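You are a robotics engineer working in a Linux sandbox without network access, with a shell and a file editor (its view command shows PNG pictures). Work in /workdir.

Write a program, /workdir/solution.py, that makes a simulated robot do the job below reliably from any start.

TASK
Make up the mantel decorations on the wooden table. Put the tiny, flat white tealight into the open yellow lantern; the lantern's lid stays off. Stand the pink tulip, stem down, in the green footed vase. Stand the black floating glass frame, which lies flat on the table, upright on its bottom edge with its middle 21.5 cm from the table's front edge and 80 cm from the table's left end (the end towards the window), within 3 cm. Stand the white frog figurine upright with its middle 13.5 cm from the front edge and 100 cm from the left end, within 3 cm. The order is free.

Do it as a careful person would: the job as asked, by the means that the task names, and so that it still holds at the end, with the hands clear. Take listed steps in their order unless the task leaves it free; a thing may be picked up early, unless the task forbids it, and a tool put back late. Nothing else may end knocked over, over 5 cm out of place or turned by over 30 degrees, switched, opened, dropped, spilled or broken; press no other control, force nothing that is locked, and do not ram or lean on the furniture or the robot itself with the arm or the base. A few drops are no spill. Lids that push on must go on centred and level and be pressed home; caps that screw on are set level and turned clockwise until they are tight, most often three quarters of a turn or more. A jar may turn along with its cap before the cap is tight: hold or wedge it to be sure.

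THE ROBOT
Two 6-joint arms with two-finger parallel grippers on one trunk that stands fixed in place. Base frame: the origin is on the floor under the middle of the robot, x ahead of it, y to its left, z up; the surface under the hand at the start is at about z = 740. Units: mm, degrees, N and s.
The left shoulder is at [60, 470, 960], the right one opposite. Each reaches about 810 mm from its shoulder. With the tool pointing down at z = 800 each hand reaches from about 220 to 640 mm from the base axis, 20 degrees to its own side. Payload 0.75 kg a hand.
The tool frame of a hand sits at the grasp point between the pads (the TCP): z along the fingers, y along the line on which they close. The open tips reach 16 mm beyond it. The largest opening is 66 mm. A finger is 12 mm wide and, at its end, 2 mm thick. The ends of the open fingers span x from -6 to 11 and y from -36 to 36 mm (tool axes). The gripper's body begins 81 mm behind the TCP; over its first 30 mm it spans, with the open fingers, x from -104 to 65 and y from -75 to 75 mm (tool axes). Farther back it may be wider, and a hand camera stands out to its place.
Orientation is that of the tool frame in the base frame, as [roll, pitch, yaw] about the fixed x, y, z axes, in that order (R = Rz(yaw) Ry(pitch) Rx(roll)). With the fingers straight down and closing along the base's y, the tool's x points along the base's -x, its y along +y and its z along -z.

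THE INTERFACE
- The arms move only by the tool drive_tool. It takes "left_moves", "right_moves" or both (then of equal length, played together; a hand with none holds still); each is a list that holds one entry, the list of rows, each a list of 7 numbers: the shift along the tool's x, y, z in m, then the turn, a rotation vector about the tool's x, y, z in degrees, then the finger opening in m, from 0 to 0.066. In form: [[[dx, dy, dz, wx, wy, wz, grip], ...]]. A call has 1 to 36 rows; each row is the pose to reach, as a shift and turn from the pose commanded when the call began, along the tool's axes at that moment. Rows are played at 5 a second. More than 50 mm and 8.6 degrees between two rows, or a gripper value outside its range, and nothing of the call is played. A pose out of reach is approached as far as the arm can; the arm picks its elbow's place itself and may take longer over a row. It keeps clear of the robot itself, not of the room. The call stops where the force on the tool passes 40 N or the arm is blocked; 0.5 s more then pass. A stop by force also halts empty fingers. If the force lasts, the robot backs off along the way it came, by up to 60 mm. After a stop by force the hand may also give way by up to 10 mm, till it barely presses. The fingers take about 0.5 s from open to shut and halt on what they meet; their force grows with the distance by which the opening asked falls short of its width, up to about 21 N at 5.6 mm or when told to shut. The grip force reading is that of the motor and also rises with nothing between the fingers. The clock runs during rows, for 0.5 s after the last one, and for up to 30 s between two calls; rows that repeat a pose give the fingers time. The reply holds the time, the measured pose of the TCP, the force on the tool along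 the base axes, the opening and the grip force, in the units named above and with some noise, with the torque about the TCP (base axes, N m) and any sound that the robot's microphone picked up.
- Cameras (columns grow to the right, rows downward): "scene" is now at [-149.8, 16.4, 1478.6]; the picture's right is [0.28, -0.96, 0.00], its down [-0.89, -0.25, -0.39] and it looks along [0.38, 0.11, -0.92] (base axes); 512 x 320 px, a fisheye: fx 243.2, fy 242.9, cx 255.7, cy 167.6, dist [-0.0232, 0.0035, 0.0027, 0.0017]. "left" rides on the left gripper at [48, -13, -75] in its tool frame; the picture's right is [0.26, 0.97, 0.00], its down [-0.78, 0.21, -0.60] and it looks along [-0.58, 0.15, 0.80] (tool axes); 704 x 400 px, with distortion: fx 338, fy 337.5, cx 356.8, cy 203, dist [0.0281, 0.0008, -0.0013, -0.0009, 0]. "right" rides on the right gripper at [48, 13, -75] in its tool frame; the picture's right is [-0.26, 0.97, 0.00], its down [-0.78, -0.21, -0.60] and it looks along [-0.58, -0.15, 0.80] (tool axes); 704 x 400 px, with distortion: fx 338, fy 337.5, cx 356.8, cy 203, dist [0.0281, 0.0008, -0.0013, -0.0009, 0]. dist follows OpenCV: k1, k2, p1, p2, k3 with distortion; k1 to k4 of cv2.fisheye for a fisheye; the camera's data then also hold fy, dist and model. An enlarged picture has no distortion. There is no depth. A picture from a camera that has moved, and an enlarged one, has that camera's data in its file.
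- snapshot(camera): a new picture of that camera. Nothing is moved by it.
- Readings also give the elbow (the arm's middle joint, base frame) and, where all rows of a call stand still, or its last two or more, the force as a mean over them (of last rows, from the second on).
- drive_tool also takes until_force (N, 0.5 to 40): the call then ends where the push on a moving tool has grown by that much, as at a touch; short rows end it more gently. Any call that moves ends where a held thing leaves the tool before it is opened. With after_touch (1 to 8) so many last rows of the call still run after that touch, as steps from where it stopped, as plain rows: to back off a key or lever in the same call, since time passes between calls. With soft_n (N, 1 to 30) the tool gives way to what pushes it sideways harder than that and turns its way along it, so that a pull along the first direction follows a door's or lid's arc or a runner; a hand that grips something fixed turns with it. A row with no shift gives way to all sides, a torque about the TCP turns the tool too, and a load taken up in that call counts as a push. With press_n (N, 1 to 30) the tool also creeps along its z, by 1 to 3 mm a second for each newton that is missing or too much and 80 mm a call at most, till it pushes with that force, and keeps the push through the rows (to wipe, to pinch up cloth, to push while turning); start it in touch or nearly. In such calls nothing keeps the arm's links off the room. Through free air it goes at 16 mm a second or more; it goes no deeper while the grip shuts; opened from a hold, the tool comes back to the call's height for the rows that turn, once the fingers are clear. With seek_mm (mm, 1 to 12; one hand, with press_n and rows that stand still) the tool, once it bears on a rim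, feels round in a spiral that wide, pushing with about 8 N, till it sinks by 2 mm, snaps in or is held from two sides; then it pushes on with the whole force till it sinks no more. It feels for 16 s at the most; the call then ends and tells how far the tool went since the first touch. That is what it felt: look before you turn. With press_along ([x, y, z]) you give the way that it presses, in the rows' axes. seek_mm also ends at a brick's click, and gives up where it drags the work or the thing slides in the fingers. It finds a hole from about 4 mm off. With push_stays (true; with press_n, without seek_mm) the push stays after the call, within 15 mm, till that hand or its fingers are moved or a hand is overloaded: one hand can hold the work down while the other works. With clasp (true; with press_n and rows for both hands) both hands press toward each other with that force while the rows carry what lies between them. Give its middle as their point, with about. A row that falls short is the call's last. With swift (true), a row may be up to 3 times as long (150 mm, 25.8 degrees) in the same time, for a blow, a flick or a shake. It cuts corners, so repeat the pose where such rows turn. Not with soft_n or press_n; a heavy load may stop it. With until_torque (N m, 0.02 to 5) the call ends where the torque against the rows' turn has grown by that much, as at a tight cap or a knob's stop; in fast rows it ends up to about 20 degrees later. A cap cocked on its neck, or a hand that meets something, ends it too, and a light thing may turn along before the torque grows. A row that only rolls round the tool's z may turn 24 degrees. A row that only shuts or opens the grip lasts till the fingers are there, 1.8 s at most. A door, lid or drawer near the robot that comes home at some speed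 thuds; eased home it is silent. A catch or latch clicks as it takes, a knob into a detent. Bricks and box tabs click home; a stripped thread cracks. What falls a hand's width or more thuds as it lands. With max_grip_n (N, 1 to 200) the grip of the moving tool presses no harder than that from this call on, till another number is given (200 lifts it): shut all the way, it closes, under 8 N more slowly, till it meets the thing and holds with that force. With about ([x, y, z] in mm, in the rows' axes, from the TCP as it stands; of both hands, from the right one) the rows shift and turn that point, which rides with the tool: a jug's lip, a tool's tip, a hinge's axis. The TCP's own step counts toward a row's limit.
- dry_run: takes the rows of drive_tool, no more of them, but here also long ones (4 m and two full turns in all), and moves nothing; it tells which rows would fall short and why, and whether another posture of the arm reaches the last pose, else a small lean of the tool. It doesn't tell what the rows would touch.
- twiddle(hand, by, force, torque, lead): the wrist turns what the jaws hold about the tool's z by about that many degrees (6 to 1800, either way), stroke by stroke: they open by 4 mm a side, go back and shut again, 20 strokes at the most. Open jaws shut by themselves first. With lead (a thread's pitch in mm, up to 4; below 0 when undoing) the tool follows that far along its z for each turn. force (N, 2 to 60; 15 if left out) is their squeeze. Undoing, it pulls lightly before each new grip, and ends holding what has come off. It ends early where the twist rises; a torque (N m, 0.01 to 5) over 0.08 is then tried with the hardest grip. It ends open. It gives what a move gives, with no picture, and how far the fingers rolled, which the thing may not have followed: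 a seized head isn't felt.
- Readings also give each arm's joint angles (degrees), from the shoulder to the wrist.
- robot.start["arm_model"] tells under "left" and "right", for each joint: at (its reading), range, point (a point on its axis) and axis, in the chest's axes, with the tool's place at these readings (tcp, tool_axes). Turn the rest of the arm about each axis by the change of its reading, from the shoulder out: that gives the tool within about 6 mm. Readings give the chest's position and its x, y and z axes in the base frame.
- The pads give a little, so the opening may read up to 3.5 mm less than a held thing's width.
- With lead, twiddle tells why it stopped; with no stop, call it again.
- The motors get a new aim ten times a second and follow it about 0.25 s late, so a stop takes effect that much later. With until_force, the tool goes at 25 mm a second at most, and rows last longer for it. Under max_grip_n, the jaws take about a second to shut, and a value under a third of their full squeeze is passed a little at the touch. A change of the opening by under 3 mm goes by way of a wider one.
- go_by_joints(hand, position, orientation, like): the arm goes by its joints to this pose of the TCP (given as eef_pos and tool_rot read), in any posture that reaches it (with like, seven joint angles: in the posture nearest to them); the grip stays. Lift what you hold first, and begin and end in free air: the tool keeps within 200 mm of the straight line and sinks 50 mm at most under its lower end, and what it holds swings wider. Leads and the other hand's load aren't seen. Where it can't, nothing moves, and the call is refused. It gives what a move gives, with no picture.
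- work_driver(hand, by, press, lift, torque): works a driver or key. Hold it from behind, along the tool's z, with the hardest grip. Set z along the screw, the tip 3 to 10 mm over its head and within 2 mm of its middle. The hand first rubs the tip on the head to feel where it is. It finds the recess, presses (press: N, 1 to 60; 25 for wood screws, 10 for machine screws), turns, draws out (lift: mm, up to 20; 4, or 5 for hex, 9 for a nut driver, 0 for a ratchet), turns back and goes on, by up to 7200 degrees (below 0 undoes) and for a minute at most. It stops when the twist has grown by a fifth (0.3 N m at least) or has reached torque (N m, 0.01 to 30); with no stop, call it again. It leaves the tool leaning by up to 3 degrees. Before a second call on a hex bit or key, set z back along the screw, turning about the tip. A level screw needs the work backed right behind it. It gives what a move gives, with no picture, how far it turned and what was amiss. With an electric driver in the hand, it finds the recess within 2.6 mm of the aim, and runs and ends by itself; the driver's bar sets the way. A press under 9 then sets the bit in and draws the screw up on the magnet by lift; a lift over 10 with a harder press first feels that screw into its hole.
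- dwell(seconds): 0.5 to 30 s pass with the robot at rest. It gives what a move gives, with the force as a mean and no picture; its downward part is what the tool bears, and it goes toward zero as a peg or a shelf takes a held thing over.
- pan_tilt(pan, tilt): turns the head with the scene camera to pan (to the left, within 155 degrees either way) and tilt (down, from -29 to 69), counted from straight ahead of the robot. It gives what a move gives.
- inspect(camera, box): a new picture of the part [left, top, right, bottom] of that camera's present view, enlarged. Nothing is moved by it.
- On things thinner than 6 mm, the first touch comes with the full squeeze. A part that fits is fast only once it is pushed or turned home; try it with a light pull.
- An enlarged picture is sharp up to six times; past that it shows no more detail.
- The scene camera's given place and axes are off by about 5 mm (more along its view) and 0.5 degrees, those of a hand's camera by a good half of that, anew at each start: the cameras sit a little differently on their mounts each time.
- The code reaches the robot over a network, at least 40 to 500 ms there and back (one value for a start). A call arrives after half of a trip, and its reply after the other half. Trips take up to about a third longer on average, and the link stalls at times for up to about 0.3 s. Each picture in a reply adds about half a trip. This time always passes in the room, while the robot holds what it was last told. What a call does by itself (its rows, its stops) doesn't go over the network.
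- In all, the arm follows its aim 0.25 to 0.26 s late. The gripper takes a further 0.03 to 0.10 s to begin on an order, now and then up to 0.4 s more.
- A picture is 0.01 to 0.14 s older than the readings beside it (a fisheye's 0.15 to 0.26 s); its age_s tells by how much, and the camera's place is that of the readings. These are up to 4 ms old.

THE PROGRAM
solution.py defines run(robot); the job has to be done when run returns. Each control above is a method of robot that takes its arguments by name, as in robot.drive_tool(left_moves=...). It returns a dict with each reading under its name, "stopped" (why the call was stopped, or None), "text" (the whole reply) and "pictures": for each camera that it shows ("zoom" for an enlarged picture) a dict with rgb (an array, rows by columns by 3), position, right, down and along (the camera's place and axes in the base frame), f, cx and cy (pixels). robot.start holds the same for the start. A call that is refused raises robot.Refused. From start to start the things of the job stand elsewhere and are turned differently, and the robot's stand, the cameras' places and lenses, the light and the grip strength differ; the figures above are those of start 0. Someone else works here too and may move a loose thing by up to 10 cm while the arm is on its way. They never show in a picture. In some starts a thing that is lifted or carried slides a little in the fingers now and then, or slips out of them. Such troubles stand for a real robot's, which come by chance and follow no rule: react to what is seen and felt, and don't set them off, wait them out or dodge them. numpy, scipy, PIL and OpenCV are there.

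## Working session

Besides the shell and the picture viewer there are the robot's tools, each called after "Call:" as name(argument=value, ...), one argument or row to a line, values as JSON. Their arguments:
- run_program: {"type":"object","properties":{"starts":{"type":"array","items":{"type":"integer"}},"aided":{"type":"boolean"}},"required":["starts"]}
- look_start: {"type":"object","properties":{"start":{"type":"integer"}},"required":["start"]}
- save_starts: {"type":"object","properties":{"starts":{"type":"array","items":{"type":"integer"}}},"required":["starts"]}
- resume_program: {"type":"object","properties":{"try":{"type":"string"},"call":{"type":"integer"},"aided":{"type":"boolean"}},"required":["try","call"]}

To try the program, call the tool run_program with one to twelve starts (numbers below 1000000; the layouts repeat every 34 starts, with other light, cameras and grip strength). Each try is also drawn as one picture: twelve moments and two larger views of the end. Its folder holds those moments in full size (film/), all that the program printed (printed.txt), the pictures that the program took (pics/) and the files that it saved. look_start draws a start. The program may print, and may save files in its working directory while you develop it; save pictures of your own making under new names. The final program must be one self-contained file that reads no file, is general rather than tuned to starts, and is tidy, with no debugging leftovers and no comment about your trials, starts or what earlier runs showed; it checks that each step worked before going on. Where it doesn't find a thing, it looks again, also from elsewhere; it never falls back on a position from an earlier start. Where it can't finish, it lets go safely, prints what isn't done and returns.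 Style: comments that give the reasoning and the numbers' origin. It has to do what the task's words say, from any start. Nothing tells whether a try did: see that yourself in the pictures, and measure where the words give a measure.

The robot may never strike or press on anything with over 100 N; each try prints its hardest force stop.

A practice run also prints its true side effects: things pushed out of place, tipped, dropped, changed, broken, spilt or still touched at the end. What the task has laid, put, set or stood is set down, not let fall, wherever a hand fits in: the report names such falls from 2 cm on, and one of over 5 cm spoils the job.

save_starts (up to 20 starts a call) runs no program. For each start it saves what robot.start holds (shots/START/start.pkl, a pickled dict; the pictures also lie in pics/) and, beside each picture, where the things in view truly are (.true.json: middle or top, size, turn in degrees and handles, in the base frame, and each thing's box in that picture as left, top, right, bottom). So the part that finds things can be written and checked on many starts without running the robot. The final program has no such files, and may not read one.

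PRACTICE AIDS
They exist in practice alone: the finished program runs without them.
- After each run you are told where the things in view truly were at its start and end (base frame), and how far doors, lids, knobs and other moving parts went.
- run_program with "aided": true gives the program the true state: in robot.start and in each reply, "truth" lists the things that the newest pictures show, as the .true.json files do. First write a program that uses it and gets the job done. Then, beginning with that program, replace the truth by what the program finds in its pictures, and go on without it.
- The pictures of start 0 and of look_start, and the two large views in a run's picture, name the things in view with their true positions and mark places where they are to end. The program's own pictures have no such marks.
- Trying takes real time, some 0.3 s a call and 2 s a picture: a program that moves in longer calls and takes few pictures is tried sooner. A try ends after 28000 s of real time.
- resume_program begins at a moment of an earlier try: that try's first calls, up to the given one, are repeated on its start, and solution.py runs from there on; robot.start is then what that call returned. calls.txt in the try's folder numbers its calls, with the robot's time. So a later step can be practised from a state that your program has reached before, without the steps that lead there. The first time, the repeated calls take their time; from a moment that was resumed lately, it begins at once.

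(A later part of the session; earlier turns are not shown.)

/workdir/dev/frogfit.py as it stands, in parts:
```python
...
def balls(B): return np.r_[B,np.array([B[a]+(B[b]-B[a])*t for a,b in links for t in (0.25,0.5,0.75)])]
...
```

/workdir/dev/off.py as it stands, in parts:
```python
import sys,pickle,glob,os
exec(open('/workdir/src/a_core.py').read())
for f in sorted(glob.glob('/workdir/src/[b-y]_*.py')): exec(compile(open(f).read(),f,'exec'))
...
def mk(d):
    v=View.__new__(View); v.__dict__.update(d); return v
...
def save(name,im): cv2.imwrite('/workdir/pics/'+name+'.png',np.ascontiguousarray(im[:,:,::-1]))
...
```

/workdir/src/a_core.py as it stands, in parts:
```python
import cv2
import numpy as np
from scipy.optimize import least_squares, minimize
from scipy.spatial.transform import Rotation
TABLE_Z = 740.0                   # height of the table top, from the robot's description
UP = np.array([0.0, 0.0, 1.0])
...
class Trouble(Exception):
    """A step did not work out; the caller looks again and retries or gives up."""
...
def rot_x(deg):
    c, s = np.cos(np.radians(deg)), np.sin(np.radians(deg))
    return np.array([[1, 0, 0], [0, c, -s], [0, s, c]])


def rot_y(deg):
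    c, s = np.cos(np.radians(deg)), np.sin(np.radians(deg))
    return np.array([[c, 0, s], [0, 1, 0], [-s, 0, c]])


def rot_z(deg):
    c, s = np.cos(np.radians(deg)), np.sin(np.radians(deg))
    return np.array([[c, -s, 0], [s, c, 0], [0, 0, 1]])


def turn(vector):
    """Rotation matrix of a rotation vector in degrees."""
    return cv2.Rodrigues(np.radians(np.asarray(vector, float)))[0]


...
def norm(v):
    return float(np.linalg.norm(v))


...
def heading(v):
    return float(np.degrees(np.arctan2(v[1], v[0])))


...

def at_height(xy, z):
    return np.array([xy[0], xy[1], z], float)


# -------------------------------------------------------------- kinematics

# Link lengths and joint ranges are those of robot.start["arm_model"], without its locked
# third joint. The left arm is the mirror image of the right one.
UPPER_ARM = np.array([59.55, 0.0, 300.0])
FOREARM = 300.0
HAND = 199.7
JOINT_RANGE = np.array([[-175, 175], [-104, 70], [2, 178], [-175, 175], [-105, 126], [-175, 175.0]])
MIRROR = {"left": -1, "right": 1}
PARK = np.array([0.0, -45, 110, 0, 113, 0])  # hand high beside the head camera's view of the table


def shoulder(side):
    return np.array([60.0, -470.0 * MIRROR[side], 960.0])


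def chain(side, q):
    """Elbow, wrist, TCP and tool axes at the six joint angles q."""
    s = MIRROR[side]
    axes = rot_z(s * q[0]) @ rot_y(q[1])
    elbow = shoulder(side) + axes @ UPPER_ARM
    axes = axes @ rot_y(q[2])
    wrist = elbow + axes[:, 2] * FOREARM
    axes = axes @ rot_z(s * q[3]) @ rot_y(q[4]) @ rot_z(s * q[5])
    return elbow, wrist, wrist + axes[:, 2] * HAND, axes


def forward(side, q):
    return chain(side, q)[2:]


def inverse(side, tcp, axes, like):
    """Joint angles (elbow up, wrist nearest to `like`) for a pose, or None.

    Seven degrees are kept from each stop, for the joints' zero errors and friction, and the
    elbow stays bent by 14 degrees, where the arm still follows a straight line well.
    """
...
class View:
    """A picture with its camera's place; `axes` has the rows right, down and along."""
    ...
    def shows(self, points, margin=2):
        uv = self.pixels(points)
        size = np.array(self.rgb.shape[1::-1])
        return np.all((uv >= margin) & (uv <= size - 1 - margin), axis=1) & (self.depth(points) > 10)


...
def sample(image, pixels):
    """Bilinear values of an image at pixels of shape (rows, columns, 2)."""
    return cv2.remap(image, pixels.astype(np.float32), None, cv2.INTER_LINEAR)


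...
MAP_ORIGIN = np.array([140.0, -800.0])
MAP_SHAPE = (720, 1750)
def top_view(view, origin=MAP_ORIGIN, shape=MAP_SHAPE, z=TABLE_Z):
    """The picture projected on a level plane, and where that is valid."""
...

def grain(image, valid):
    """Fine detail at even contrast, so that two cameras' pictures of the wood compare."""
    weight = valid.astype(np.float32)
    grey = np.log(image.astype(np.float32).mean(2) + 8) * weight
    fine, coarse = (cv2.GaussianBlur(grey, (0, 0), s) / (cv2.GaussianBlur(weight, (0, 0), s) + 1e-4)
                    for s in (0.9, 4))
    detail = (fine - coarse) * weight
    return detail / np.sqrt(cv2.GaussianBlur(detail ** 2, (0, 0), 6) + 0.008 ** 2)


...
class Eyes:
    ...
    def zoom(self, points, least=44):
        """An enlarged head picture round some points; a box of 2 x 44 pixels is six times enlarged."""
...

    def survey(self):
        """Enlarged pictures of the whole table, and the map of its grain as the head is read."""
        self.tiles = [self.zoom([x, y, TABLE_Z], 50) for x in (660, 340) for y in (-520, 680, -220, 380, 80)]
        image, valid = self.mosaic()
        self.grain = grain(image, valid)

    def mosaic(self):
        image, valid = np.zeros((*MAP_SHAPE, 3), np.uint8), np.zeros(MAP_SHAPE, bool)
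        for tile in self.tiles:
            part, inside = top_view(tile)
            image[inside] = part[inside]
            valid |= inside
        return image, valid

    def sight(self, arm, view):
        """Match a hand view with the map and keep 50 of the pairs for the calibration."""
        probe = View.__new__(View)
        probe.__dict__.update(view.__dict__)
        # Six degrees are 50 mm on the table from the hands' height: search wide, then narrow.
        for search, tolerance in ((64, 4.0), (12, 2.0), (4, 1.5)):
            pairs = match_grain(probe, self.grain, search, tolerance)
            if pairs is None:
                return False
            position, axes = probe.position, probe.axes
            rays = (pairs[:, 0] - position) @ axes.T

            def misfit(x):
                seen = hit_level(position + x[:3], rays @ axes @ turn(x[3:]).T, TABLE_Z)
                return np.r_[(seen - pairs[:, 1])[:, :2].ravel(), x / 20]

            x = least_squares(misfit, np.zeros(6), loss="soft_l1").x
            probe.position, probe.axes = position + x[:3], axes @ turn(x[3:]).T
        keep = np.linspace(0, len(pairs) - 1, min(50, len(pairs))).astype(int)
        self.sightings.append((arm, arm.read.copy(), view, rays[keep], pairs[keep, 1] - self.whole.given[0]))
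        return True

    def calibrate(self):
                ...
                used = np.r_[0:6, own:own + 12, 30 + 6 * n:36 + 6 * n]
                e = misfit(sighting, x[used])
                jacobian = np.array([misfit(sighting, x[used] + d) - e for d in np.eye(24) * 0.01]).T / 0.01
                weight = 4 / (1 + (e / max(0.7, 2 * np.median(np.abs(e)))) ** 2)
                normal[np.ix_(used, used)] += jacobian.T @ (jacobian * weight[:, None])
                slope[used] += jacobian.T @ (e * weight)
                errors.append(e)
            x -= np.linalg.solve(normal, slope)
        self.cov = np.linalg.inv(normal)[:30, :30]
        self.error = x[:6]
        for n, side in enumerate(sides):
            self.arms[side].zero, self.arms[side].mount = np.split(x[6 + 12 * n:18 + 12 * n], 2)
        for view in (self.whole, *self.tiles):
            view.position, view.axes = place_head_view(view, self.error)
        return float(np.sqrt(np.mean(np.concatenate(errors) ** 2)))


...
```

View /workdir/pics/a.png

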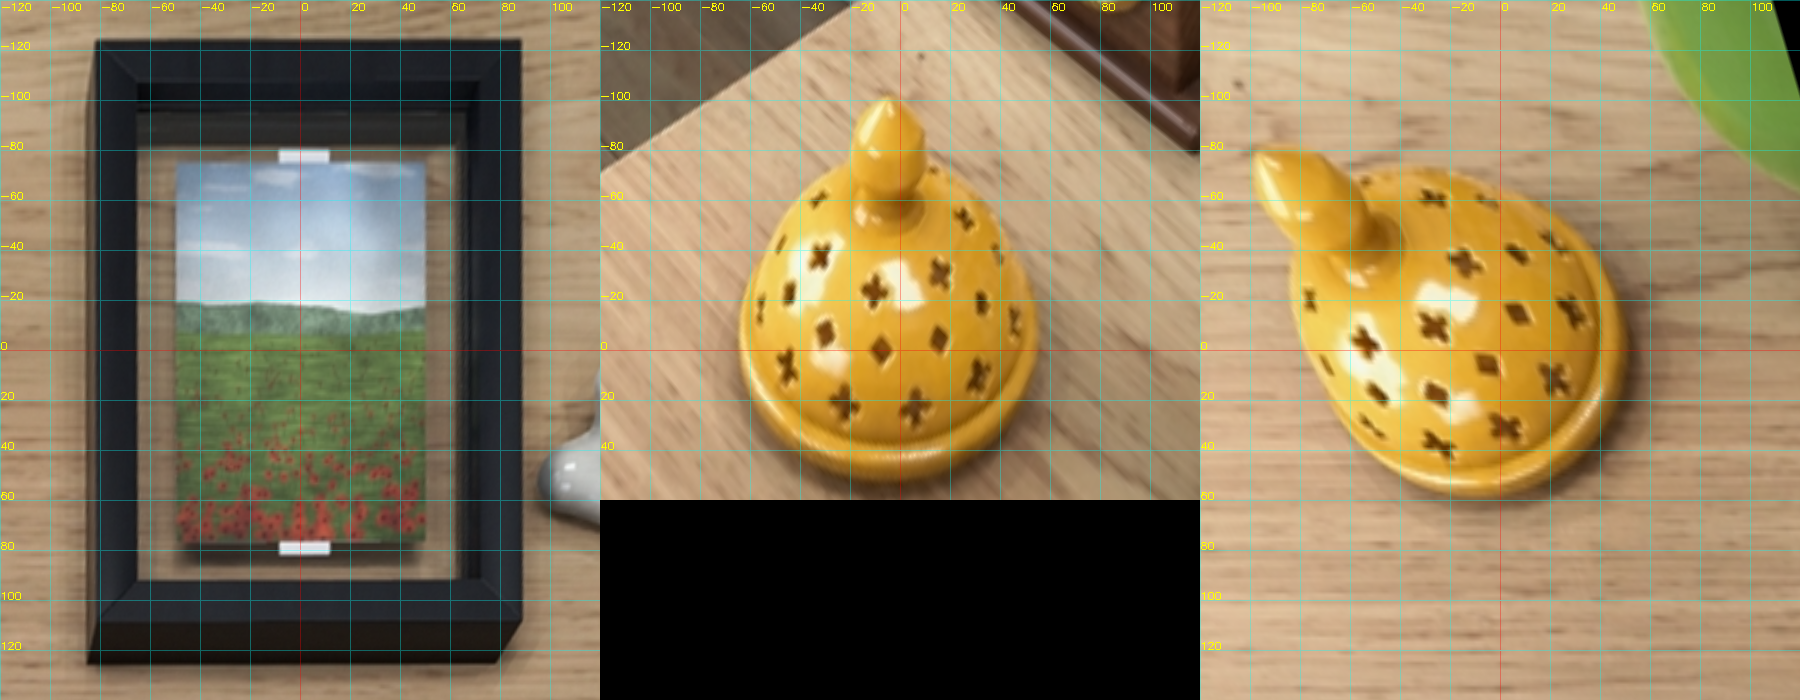

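```bash
cd /workdir && df -h . | tail -1 && python3 - <<'E'
s=open('src/a_core.py').read()
s=s.replace('''import cv2
import numpy as np
''','''from typing import NamedTuple

import cv2
import numpy as np
''')
s=s.replace('''def at_height(xy, z):
    return np.array([xy[0], xy[1], z], float)
''','''def at_height(xy, z):
    return np.array([xy[0], xy[1], z], float)


class Pose(NamedTuple):
    """A place, and axes as the columns of a matrix; a @ b is b given in a's frame."""

    position: np.ndarray
    axes: np.ndarray = np.eye(3)

    def __matmul__(self, other):
        return Pose(self.apply(other.position), self.axes @ other.axes)

    def apply(self, points):
        return np.asarray(points, float) @ self.axes.T + self.position

    def local(self, points):
        return (np.asarray(points, float) - self.position) @ self.axes

    def inverse(self):
        return Pose(self.local(np.zeros(3)), self.axes.T)

    def shifted(self, shift):
        return Pose(self.position + np.asarray(shift, float), self.axes)

    def turned(self, matrix, about=None):
        about = self.position if about is None else about
        return Pose(about + matrix @ (self.position - about), matrix @ self.axes)


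def to_segments(points, starts, ends):
    """Distance of each point to each segment, and how far along it (0 to 1) the nearest spot is."""
    way = ends - starts
    offset = points[:, None] - starts
    along = np.clip((offset * way).sum(2) / ((way ** 2).sum(1) + 1e-9), 0, 1)
    return np.linalg.norm(offset - along[..., None] * way, axis=2), along


def to_box(points, low, high):
    return np.linalg.norm(np.maximum(0, np.maximum(low - points, points - high)), axis=-1)
''')
s=s.replace('''        self.cov = np.linalg.inv(normal)[:30, :30]
''','')
open('src/a_core.py','w').write(s)
E
cat > src/b_shapes.py <<'E'


# ------------------------------------------------------------------ shapes

def spread_on_sphere(count):
    """Evenly spread unit vectors (a Fibonacci spiral), 3 % long so that their hull fits the ball."""
    z = 1 - (2 * np.arange(count) + 1) / count
    around = np.arange(count) * np.pi * (3 - np.sqrt(5))
    return 1.03 * np.c_[np.sqrt(1 - z ** 2) * np.cos(around), np.sqrt(1 - z ** 2) * np.sin(around), z]


SPHERE = spread_on_sphere(40)
CIRCLE = np.array([rot_z(a)[:, 0] for a in range(0, 360, 10)])


def box(x, y, z):
    """The eight corners of a box with these ranges."""
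    return np.array([[a, b, c] for a in x for b in y for c in z], float)


def skin(corners, spacing):
    """Points about `spacing` apart on the faces of a solid whose corners are ordered as in box."""
    grid = corners.reshape(2, 2, 2, 3)
    for axis in range(3):
        near, far = grid.take([0], axis), grid.take([1], axis)
        count = int(np.linalg.norm(far - near, axis=-1).max() / spacing) + 2
        grid = np.concatenate([near + t * (far - near) for t in np.linspace(0, 1, count)], axis)
    outer = np.ones(grid.shape[:3], bool)
    outer[1:-1, 1:-1, 1:-1] = False
    return grid[outer]


class Shape:
    """A thing's form in its own axes: convex parts, each a colour (or None) and corner points.

    `rests` are its poses on a level surface at the origin. `girth` is half its usual thickness.
    """

    is_round = False

    def __init__(self, parts, rests, girth):
        self.parts, self.rests, self.girth = parts, rests, girth
        self.points = np.concatenate([points for _, points in parts])
        self.reach = np.linalg.norm(self.points, axis=1).max()
        self.colours = sorted({colour for colour, _ in parts if colour})
        # About 120 probes inside the coloured parts, shared out by size, serve the coarse search.
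        rng = np.random.default_rng(0)
        sizes = np.array([np.sort(np.ptp(p, axis=0))[1:].prod() * bool(c) for c, p in parts])
        self.probes = []
        for (colour, points), count in zip(parts, np.ceil(120 * sizes / sizes.sum()).astype(int)):
            a, b = rng.choice(points, (2, count))
            inner = 0.85 * (a + rng.random((count, 1)) * (b - a)) + 0.15 * points.mean(0)
            self.probes += [(colour, point) for point in inner]


class Turned(Shape):
    """A shell that is round about z, from its outline of (radius, height) and its wall thickness."""

    is_round = True

    def __init__(self, colour, outline, wall=0.0, bare=0):
        """The first `bare` stretches of the outline do not have the colour."""
        self.outline, self.wall = np.array(outline, float), wall
        self.radius, self.height = self.outline.max(0)
        rings = [CIRCLE * r + UP * z for r, z in self.outline]
        parts = [(colour if n >= bare else None, np.r_[a, b]) for n, (a, b) in enumerate(zip(rings, rings[1:]))]
        super().__init__(parts, [Pose(np.zeros(3))], self.radius)

    def distance(self, points):
        flat = np.c_[np.hypot(points[:, 0], points[:, 1]), points[:, 2]]
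        inside = flat[:, 0] < np.interp(flat[:, 1], self.outline[:, 1], self.outline[:, 0])
        return to_segments(flat, self.outline[:-1], self.outline[1:])[0].min(1) - self.wall * inside


class Limbs(Shape):
    """Chains of balls (x, y, z, radius), each chain with a colour and a flattening along z."""

    def __init__(self, chains, rests, girth):
        links = [(colour, flat, a, b) for colour, flat, balls in chains for a, b in zip(balls, balls[1:])]
        self.starts, self.ends = (np.array([link[n] for link in links], float) for n in (2, 3))
        super().__init__([(colour, np.concatenate([SPHERE * [1, 1, flat] * r + centre for *centre, r in pair]))
                          for colour, flat, *pair in links], rests, girth)

    def distance(self, points):
        gap, along = to_segments(points, self.starts[:, :3], self.ends[:, :3])
        return (gap - self.starts[:, 3] - along * (self.ends - self.starts)[:, 3]).min(1)


class PictureFrame(Shape):
    """x runs across, y to the top edge and z out of the face; the origin is the middle."""

    HALF = np.array([83.5, 114.0, 15.5])
    RAIL = 17.0
    GLASS = 1.5   # the front pane's face
    FLAT = Pose(UP * HALF[2], rot_z(-90))
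    STANDING = Pose(UP * HALF[1], rot_y(-90) @ rot_z(-90))

    def __init__(self):
        x, y, z = self.HALF
        rails = [box((s * x, s * (x - self.RAIL)), (-y, y), (-z, z)) for s in (1, -1)]
        rails += [box((-x, x), (s * y, s * (y - self.RAIL)), (-z, z)) for s in (1, -1)]
        # The photo's green field lies below its sky: that tells the bottom edge from the top.
        super().__init__([("black", skin(rail, 32)) for rail in rails]
                         + [("green", box((-48, 48), (-45, 5), (0, 1))), (None, box((-x, x), (-y, y), (0, 1)))],
                         [self.FLAT, self.STANDING], 40)

    def distance(self, points):
        return to_box(points, -self.HALF, self.HALF)


# All sizes are in mm, measured on the things themselves in calibrated pictures.
LANTERN = Turned("yellow", [(52, 0), (55.5, 6), (56, 215)], wall=6)
LID = Turned("yellow", [(57, 0), (57, 10), (44, 36), (15, 55), (15, 80), (0, 96)])
VASE = Turned("green", [(42, 0), (42, 10), (32, 25), (44, 50), (53, 80), (49, 110), (33, 140), (29, 155),
                        (35, 176)], wall=4)
VASE_FLOOR = 25.0   # inside, above the table
TEALIGHT = Turned("white", [(19, 0), (19, 14), (0, 14)], bare=1)   # the metal cup mirrors the wood
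FRAME = PictureFrame()

# The origin is the middle of the bloom, and x runs from the stem to it. Lying on its bloom and
# the stem's end, the tulip slopes by 3 degrees.
STEM_END = np.array([-236.0, 2.0, 0.0])
TULIP = Limbs([("green", 1, [(-234, 2, 0, 2.7), (-196, -3.5, 0, 2.7), (-156, -7, 0, 2.7), (-120, -7.7, 0, 2.7),
                             (-80, -5, 0, 2.7), (-24, 0.5, 0, 2.7)]),
               ("green", 0.25, [(-132, -10, 0, 1), (-84, -15, 0, 7), (-35, -22.5, 0, 1)]),
               ("green", 0.25, [(-110, -4, 0, 1), (-72, 6, 0, 6), (-35, 21, 0, 1)]),
               ("pink", 1, [(-14, 0.5, 0, 10), (-3, 0, 0, 15), (14, 0, 0, 13.5)])],
              [Pose(UP * 15, rot_y(-3) @ rot_x(side)) for side in (0, 180)], 15)

# The origin is on the table under the middle of the frog, which looks along -x.
FROG_HEAD = np.array([8.0, 15.0, 76.0])
FROG = Limbs([("white", 1, [(1, 12, 32, 28), (7, 17, 53, 21), (5, 15, 80, 19)]),
              ("white", 1, [(-2, 27, 88, 7), (-2, 27, 93, 7)]),
              ("white", 1, [(7, 30, 45, 10), (7, 34, 31, 13)]),
              ("white", 1, [(-8, 21, 17, 17), (-17, 51, 13, 12), (-28, 26, 10, 8), (-27, -19, 6, 8)]),
              ("white", 1, [(11, -24, 15, 12), (12, -53, 10, 7), (9, -48, 65, 8), (22, -49, 68, 5)]),
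              ("white", 1, [(10, -4, 52, 11), (13, -42, 40, 6)])],
             [Pose(np.zeros(3))], 45)

# A finger's sections as (z, inner face, outer face, half width), the faces counted from the
# half opening; then the gripper's rail, hand camera, side block, motor and wrist. Tool axes.
FINGER_SECTIONS = [(16, 0, 2, 5), (0, 0.5, 8, 10), (-20, 2.5, 17, 17), (-48, 6, 27, 28), (-78, 7, 27, 21)]
FINGER = [np.concatenate([box((-w, w), (inner, outer), [z]) for z, inner, outer, w in pair])
          for pair in zip(FINGER_SECTIONS, FINGER_SECTIONS[1:])]
GRIPPER = [box((-22, 17), (-76, 76), (-100, -75)), box((17, 62), (-24, 24), (-100, -70)),
           box((-112, -60), (-22, 22), (-135, -95)), box((-60, 15), (-22, 22), (-135, -95)),
           box((-35, 35), (-35, 35), (-215, -135))]
FINGERTIP = 16.0     # beyond the TCP
LINK_RADIUS = 38.0   # of the forearm and the upper arm


def both_fingers(points, opening):
    one = points + [0, opening / 2, 0]
    return [one, one * [1, -1, 1]]


def arm_parts(arm, fingers_only=False):
    """The convex parts of an arm as it stands, in the base frame."""
    elbow, wrist, tcp, axes = chain(arm.side, arm.q)
    tool = Pose(tcp, axes)
    parts = [tool.apply(finger) for part in FINGER for finger in both_fingers(part, arm.width)]
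    if not fingers_only:
        joints = [SPHERE * (LINK_RADIUS + 8) + joint for joint in (shoulder(arm.side), elbow, wrist)]
        parts += [tool.apply(part) for part in GRIPPER] + [np.r_[a, b] for a, b in zip(joints, joints[1:])]
    return parts
E
cat > src/c_seeing.py <<'E'


# ------------------------------------------------------------------ seeing

def silhouette(view, parts, margin=0):
    """The window of a picture that some convex parts (in pixels) cover, and their mask in it."""
    every = np.concatenate(parts)
    size = np.array(view.rgb.shape[1::-1])
    low = np.clip(np.floor(every.min(0)) - margin, 0, size - 1).astype(int)
    high = np.clip(np.ceil(every.max(0)) + margin + 1, low + 1, size).astype(int)
    mask = np.zeros((high - low)[::-1], np.uint8)
    for part in parts:   # in sixteenths of a pixel
        cv2.fillConvexPoly(mask, cv2.convexHull(np.round((part - low) * 16).astype(np.int32)), 1, cv2.LINE_8, 4)
    return (slice(low[1], high[1]), slice(low[0], high[0])), mask


def cover(view, parts, grow):
    """Mask of the whole picture for convex parts in the base frame, grown by some pixels."""
    covered = np.zeros(view.rgb.shape[:2], np.uint8)
    ahead = [part[view.depth(part) > 5] for part in parts]
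    pixels = [view.pixels(part) for part in ahead if len(part) > 2]
    if pixels:
        window, mask = silhouette(view, pixels)
        covered[window] = mask
    return cv2.dilate(covered, np.ones((2 * grow + 1,) * 2, np.uint8)) > 0


def log_colour(rgb):
    """Red over green, green over blue, and brightness, as logarithms: shade changes only the last."""
    r, g, b = cv2.split(np.log(cv2.GaussianBlur(rgb.astype(np.float32), (0, 0), 0.7) + 4))
    return np.dstack([r - g, g - b, (r + g + b) / 3])


def colour_votes(colour, tone):
    """From -1 (surely not that colour) to 1, for log colours less the wood's.

    Against the wood, yellow is (+0.1, +1.0), green (-0.45, +0.5), pink (+0.65, -0.4) and
    white (-0.18, -0.24) under any light. Each limit lies about half way.
    """
    red, blue, light = cv2.split(tone)
    margins = {"yellow": [(blue - 0.45) / 0.2, (red + 0.27) / 0.08],
               "green": [(-0.25 - red) / 0.1, (blue + 0.05) / 0.1],
               "pink": [(red - 0.3) / 0.15, (-0.12 - blue) / 0.1],
               "white": [(-0.12 - blue) / 0.06, (-0.04 - red) / 0.05, (red + 0.3) / 0.05, (blue + 0.45) / 0.08,
                         (light + 0.8) / 0.2],
               "black": [(-0.65 - light) / 0.25]}[colour]
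    return np.clip(np.minimum.reduce(margins), -1, 1)


class Look:
    """A view with its colours told against the table's wood, and the robot's place in it."""

    def __init__(self, view, wood, robot_parts):
        """`wood` is the camera's last log colour of the table, in case this view shows too little."""
        self.view = view
        self.robot = cover(view, robot_parts, 4)
        self.blank = view.rgb.max(2) == 0
        colours = log_colour(view.rgb)
        red, blue, _ = cv2.split(colours)
        wooden = (abs(red - 0.2) < 0.14) & (abs(blue - 0.25) < 0.13) & ~self.robot
        self.wood = np.median(colours[wooden], axis=0) if wood is None or wooden.mean() > 0.15 else wood
        self.tone = colours - self.wood

    def votes(self, shape, others):
        """A map of votes for each of a shape's colours, with 0 where nothing can be told.

        Other things may hide the shape, and they account for their own colours and for white
        (their gloss). The robot accounts for black and white.
        """
        screens = [(self.robot, ["black"])]
        screens += [(cover(self.view, thing.parts(), 2), thing.shape.colours) for thing in others]
        maps = {}
        for colour in shape.colours:
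            votes = maps[colour] = colour_votes(colour, self.tone)
            votes[self.blank] = 0
            for screen, colours in screens:
                votes[screen] = 0 if colour in [*colours, "white"] else np.maximum(votes[screen], 0)
        return maps


class Match(NamedTuple):
    """How a pose fits the pictures."""

    pose: Pose
    score: float    # votes within the outline, in square mm
    seen: float     # share of the thing that is in sight, in the best view
    purity: float   # share of that which has the right colour
    spill: float    # share of a band round the outline that has the colour too

    @property
    def good(self):
        return self.seen > 0.25 and self.purity > 0.72 and self.spill < 0.3


class Fitter:
    """Fits a shape's outline to the colours in some looks."""

    CELL = 4.0   # of the coarse search, in mm: under the thickness of the tulip's stem

    def __init__(self, shape, looks, others):
        self.shape = shape
        self.sources = [(look.view, look.votes(shape, others)) for look in looks]
        self.cuts = np.cumsum([len(points) for _, points in shape.parts])[:-1]

    def _outlines(self, pose, band=0.0):
        """For each view and colour: the votes near the outline, its mask, and mm per pixel."""
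        points = pose.apply(self.shape.points)
        for view, maps in self.sources:
            depth = view.depth(points)
            if depth.min() < 15:   # beside or behind the lens
                continue
            pixel = depth.mean() / view.focal[0]
            parts = np.split(view.pixels(points), self.cuts)
            for colour, votes in maps.items():
                own = [part for part, (tint, _) in zip(parts, self.shape.parts) if tint == colour]
                window, mask = silhouette(view, own, int(band / pixel))
                yield votes[window], mask, pixel

    def score(self, pose):
        return sum(cv2.mean(votes, mask)[0] * cv2.countNonZero(mask) * pixel ** 2
                   for votes, mask, pixel in self._outlines(pose))

    def judge(self, pose):
        agree, clash, spilt, around = np.full(4, 1e-6)
        for votes, mask, pixel in self._outlines(pose, band=10):
            gap = cv2.distanceTransform(1 - mask, cv2.DIST_L2, 3) * pixel
            inside, band = votes[mask > 0] * pixel ** 2, votes[(gap > 3) & (gap < 10)] * pixel ** 2
            agree += inside[inside > 0].sum()
            clash -= inside[inside < 0].sum()
            spilt += band[band > 0].sum()
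            around += np.abs(band).sum()
        seen = 0.0
        for view, maps in self.sources:
            points = pose.apply([point for _, point in self.shape.probes])
            pixels = np.round(view.pixels(points)).astype(int)
            seen = max(seen, np.mean([shown and maps[colour][v, u] != 0 for (colour, _), (u, v), shown
                                      in zip(self.shape.probes, pixels, view.shows(points))]))
        return Match(pose, agree - clash, seen, agree / (agree + clash), spilt / around)

    def polish(self, pose, moves, about=None, steps=(6, 1.5)):
        """The best pose nearby. Each row of `moves` is a shift and turn worth about 1 mm."""
        def at(x):
            change = x @ moves
            return pose.turned(turn(change[3:]), about).shifted(change[:3])

        x = np.zeros(len(moves))
        for step in steps:   # the small pull towards the start keeps what is not seen from drifting
            x = minimize(lambda x: 0.5 * norm(x) - self.score(at(x)), x, method="Nelder-Mead",
                         options={"initial_simplex": x + np.r_[[0 * x], step * np.eye(len(x))],
                                  "xatol": step / 8, "fatol": np.inf, "maxfev": 50 * len(x)}).x
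        return self.judge(at(x))

    def settle(self, pose):
        """Polish a pose by sliding and turning it on the table."""
        moves = np.eye(6)[[0, 1, 5]] * [[1], [1], [np.degrees(1 / self.shape.reach)]]
        return self.polish(pose, moves[:2] if self.shape.is_round else moves)

    def sweep(self, low, high, count=3):
        """Try every resting pose in a stretch of the table, coarsely; the best few, polished."""
        pad = int(self.shape.reach / self.CELL) + 2
        size = ((high - low) / self.CELL).astype(int)
        cells = (np.mgrid[-pad:size[0] + pad, -pad:size[1] + pad].reshape(2, -1).T) * self.CELL + low
        layers = {}

        def layer(colour, height):
            """Votes on a level plane, less their surroundings', so that wide patches count little."""
            if (colour, height) not in layers:
                points = np.c_[cells, np.full(len(cells), TABLE_Z + height)]
                total = sum(sample(maps[colour], view.pixels(points).reshape(*(size + 2 * pad), 2))
                            * (view.depth(points) > 15).reshape(size + 2 * pad) for view, maps in self.sources)
                wide = cv2.GaussianBlur(np.maximum(total, 0), (0, 0), self.shape.girth / self.CELL)
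                layers[colour, height] = total - wide
            return layers[colour, height]

        best, which, tried = np.full(size, -np.inf), np.zeros(size, int), []
        stride = np.degrees(2.5 * self.CELL / self.shape.reach)
        for rest in self.shape.rests:
            for yaw in [0] if self.shape.is_round else np.arange(0, 360, stride):
                pose = Pose(UP * TABLE_Z, rot_z(yaw)) @ rest
                total = np.zeros(size, np.float32)
                for (colour, _), (x, y, z) in zip(self.shape.probes, pose.apply([p for _, p in self.shape.probes])):
                    i, j = round(x / self.CELL) + pad, round(y / self.CELL) + pad
                    total += layer(colour, 7 * round((z - TABLE_Z) / 7))[i:i + size[0], j:j + size[1]]
                which[total > best] = len(tried)
                best = np.maximum(best, total)
                tried.append(pose)
        matches = []
        while len(matches) < count and best.max() > 0:
            i, j = np.unravel_index(best.argmax(), size)
            matches.append(self.settle(tried[which[i, j]].shifted(at_height(low + self.CELL * np.array([i, j]), 0))))
            best[max(i - 12, 0):i + 13, max(j - 12, 0):j + 13] = 0
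        return matches


def first_fall(profile):
    """Index where a brightness profile first drops, within 4 samples, by a sixth; or None."""
    fall = profile[:-4] - profile[4:]
    steep = np.flatnonzero(fall > 0.17)
    return steep[0] + fall[steep[0]:steep[0] + 5].argmax() + 2 if len(steep) else None


def find_table(look):
    """The pose of the table's front left corner (x inwards, y to the left) in the map's look.

    The top is lit best: its rim, the floor and the wall are darker. Each edge is sought outwards
    in many strips; things standing in a few of them are outvoted.
    """
    light = look.tone[..., 2]
    red, blue = look.tone[..., 0], look.tone[..., 1]
    wooden = (abs(red) < 0.15) & (abs(blue) < 0.15) & (light > -0.5) & ~look.robot
    front = []
    for column in range(200, MAP_SHAPE[1] - 400, 50):
        strip = np.s_[:, column:column + 50]
        rows = np.flatnonzero(wooden[strip].mean(1) > 0.8)
        start = rows[0] + 75 if len(rows) else MAP_SHAPE[0]   # the rim and apron look 50 mm deep at most
        fall = first_fall(np.median(light[strip], axis=1)[start::-1]) if start < MAP_SHAPE[0] else None
        if fall is not None:
            front.append(MAP_ORIGIN + [start - fall, column + 25])
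    if len(front) < 6:
        raise Trouble("the table's front edge was not seen")
    front = np.array(front)
    slope = np.median([(a[0] - b[0]) / (a[1] - b[1]) for n, a in enumerate(front) for b in front[:n]])
    edge = Pose(np.array([np.median(front[:, 0] - slope * front[:, 1]), 0, TABLE_Z]),
                rot_z(-np.degrees(np.arctan(slope))))
    # Along the table, the wood's share in a band behind the front edge ends at the left end.
    grid = np.mgrid[10:290, :940, :1].reshape(3, -1).T
    share = sample(wooden.astype(np.float32), look.view.pixels(edge.apply(grid)).reshape(280, 940, 2))
    bright = sample(np.ascontiguousarray(light), look.view.pixels(edge.apply(grid)).reshape(280, 940, 2))
    last = np.flatnonzero(share.mean(0) > 0.5)
    fall = first_fall(np.median(bright, axis=0)[last[-1] - 40:]) if len(last) and last[-1] > 40 else None
    if fall is None:
        raise Trouble("the table's left end was not seen")
    return edge @ Pose(np.array([0.0, last[-1] - 40 + fall, 0]))
E
python3 - <<'E'
s=open('/workdir/src/a_core.py').read()
old=s[s.index("    def survey(self):"):s.index("    def sight(self")]
new='''    def survey(self):
        """Enlarged pictures of the whole table, and the map of its grain as the head is read."""
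        self.tiles = self.scan((660, 340))
        rgb = mosaic(self.tiles).rgb
        self.grain = grain(rgb, rgb.max(2) > 0)

    def scan(self, depths):
        """Rows of enlarged pictures along the table; each covers some 40 cm."""
        return [self.zoom([x, y, TABLE_Z], 50) for x in depths for y in (-520, 680, -220, 380, 80)]

'''
s=s.replace(old,new)
s=s.replace('''def grain(image, valid):''','''def mosaic(tiles):
    """Head pictures joined on the table map, as one view straight down; black where none shows."""
    image = np.zeros((*MAP_SHAPE, 3), np.uint8)
    for tile in tiles:
        part, inside = top_view(tile)
        image[inside] = np.maximum(part[inside], 1)
    position = np.mean([tile.position for tile in tiles], axis=0)
    cy, cx = position[:2] - MAP_ORIGIN
    return View({"rgb": image, "position": position, "right": (0, 1, 0), "down": (1, 0, 0), "along": -UP,
                 "f": position[2] - TABLE_Z, "cx": cx, "cy": cy})


def grain(image, valid):''')
open('/workdir/src/a_core.py','w').write(s)
E
cat > /tmp/t.py <<'E'
exec(open('/workdir/dev/off.py').read())
import time
p=pickle.load(open('runs/008_start0/out.pkl','rb'))
T=[mk(t) for t in p['tiles']]
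M=mosaic(T); L=Look(M,None,[]); print(L.wood)
print(find_table(L))
class Thing:
    def __init__(s,shape,pose): s.shape,s.pose=shape,pose
    def parts(s): return [s.pose.apply(p) for _,p in s.shape.parts]
found=[]
im=M.rgb.copy()
for n,sh in dict(lantern=LANTERN,lid=LID,vase=VASE,frame=FRAME,frog=FROG,tulip=TULIP,tealight=TEALIGHT).items():
    t=time.time(); F=Fitter(sh,[L],found); ms=F.sweep(np.array([240.,-780]),np.array([680.,750]))
    print(n,time.time()-t)
    for m in ms: print('   ',m.pose.position,round(heading(m.pose.axes[:,0]),1),np.round(m[1:],2).tolist(),m.good)
    m=max(ms,key=lambda m:(m.good,m.score)); found.append(Thing(sh,m.pose))
    c=cover(M,[m.pose.apply(p) for c,p in sh.parts if c],0).astype(np.uint8)
    cv2.drawContours(im,cv2.findContours(c,cv2.RETR_LIST,cv2.CHAIN_APPROX_NONE)[0],-1,(255,0,255),1)
save('a',np.ascontiguousarray(im[::-1,::-1]))
E
python3 /tmp/t.py
```

```text
/dev/vda        252G  1.8G   80G   3% /
[0.2 0.2 5. ]
Pose(position=array([246., 918., 740.]), axes=array([[1., 0., 0.],
       [0., 1., 0.],
       [0., 0., 1.]]))
lantern 0.5526764392852783
    [388.5 148.1 740. ] 0.0 [30112.73, 1.0, 0.94, 0.0] True
    [388.4 147.8 740. ] 0.0 [30108.88, 1.0, 0.94, 0.0] True
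    [388.5 148.1 740. ] 0.0 [30110.95, 1.0, 0.94, 0.0] True
lid 0.2318563461303711
    [399.3 604.7 740. ] 0.0 [8462.85, 1.0, 0.88, 0.0] True
vase 0.6469728946685791
    [458.1 421.5 740. ] 0.0 [16526.63, 1.0, 0.93, 0.0] True
    [458.  421.4 740. ] 0.0 [16527.5, 1.0, 0.93, 0.0] True
    [457.8 421.3 740. ] 0.0 [16535.27, 1.0, 0.93, 0.0] True
frame 1.9575226306915283
    [ 401.4 -180.5  755.5] -90.1 [21160.78, 1.0, 0.91, 0.05] True
    [370.1 144.6 854. ] 39.3 [3374.82, 0.32, 0.69, 0.15] False
    [ 317.3 -157.9  854. ] -115.6 [1228.02, 1.0, 0.53, 0.22] False
frog 0.9323389530181885
    [ 374. -340.  740.] 0.5 [7711.09, 1.0, 0.95, 0.03] True
    [ 373.3 -316.3  740. ] -151.0 [4823.17, 0.98, 0.87, 0.3] True
    [630.  115.3 740. ] -170.7 [959.13, 0.87, 0.58, 0.22] False
tulip 1.9778499603271484
    [524.1 262.7 755. ] 0.8 [2647.76, 0.74, 0.91, 0.0] True
    [573.6 211.2 755. ] -11.7 [731.9, 0.2, 0.9, 0.18] False
    [574.  208.3 755. ] -12.6 [721.01, 0.19, 0.91, 0.16] False
tealight 0.11150503158569336
    [347.6 420.1 740. ] 0.0 [1137.58, 1.0, 1.0, 0.0] True
    [653. 131. 740.] 0.0 [1199.45, 1.0, 1.0, 0.67] False
    [664.9 295.5 740. ] 0.0 [877.42, 1.0, 0.99, 0.51] False
```

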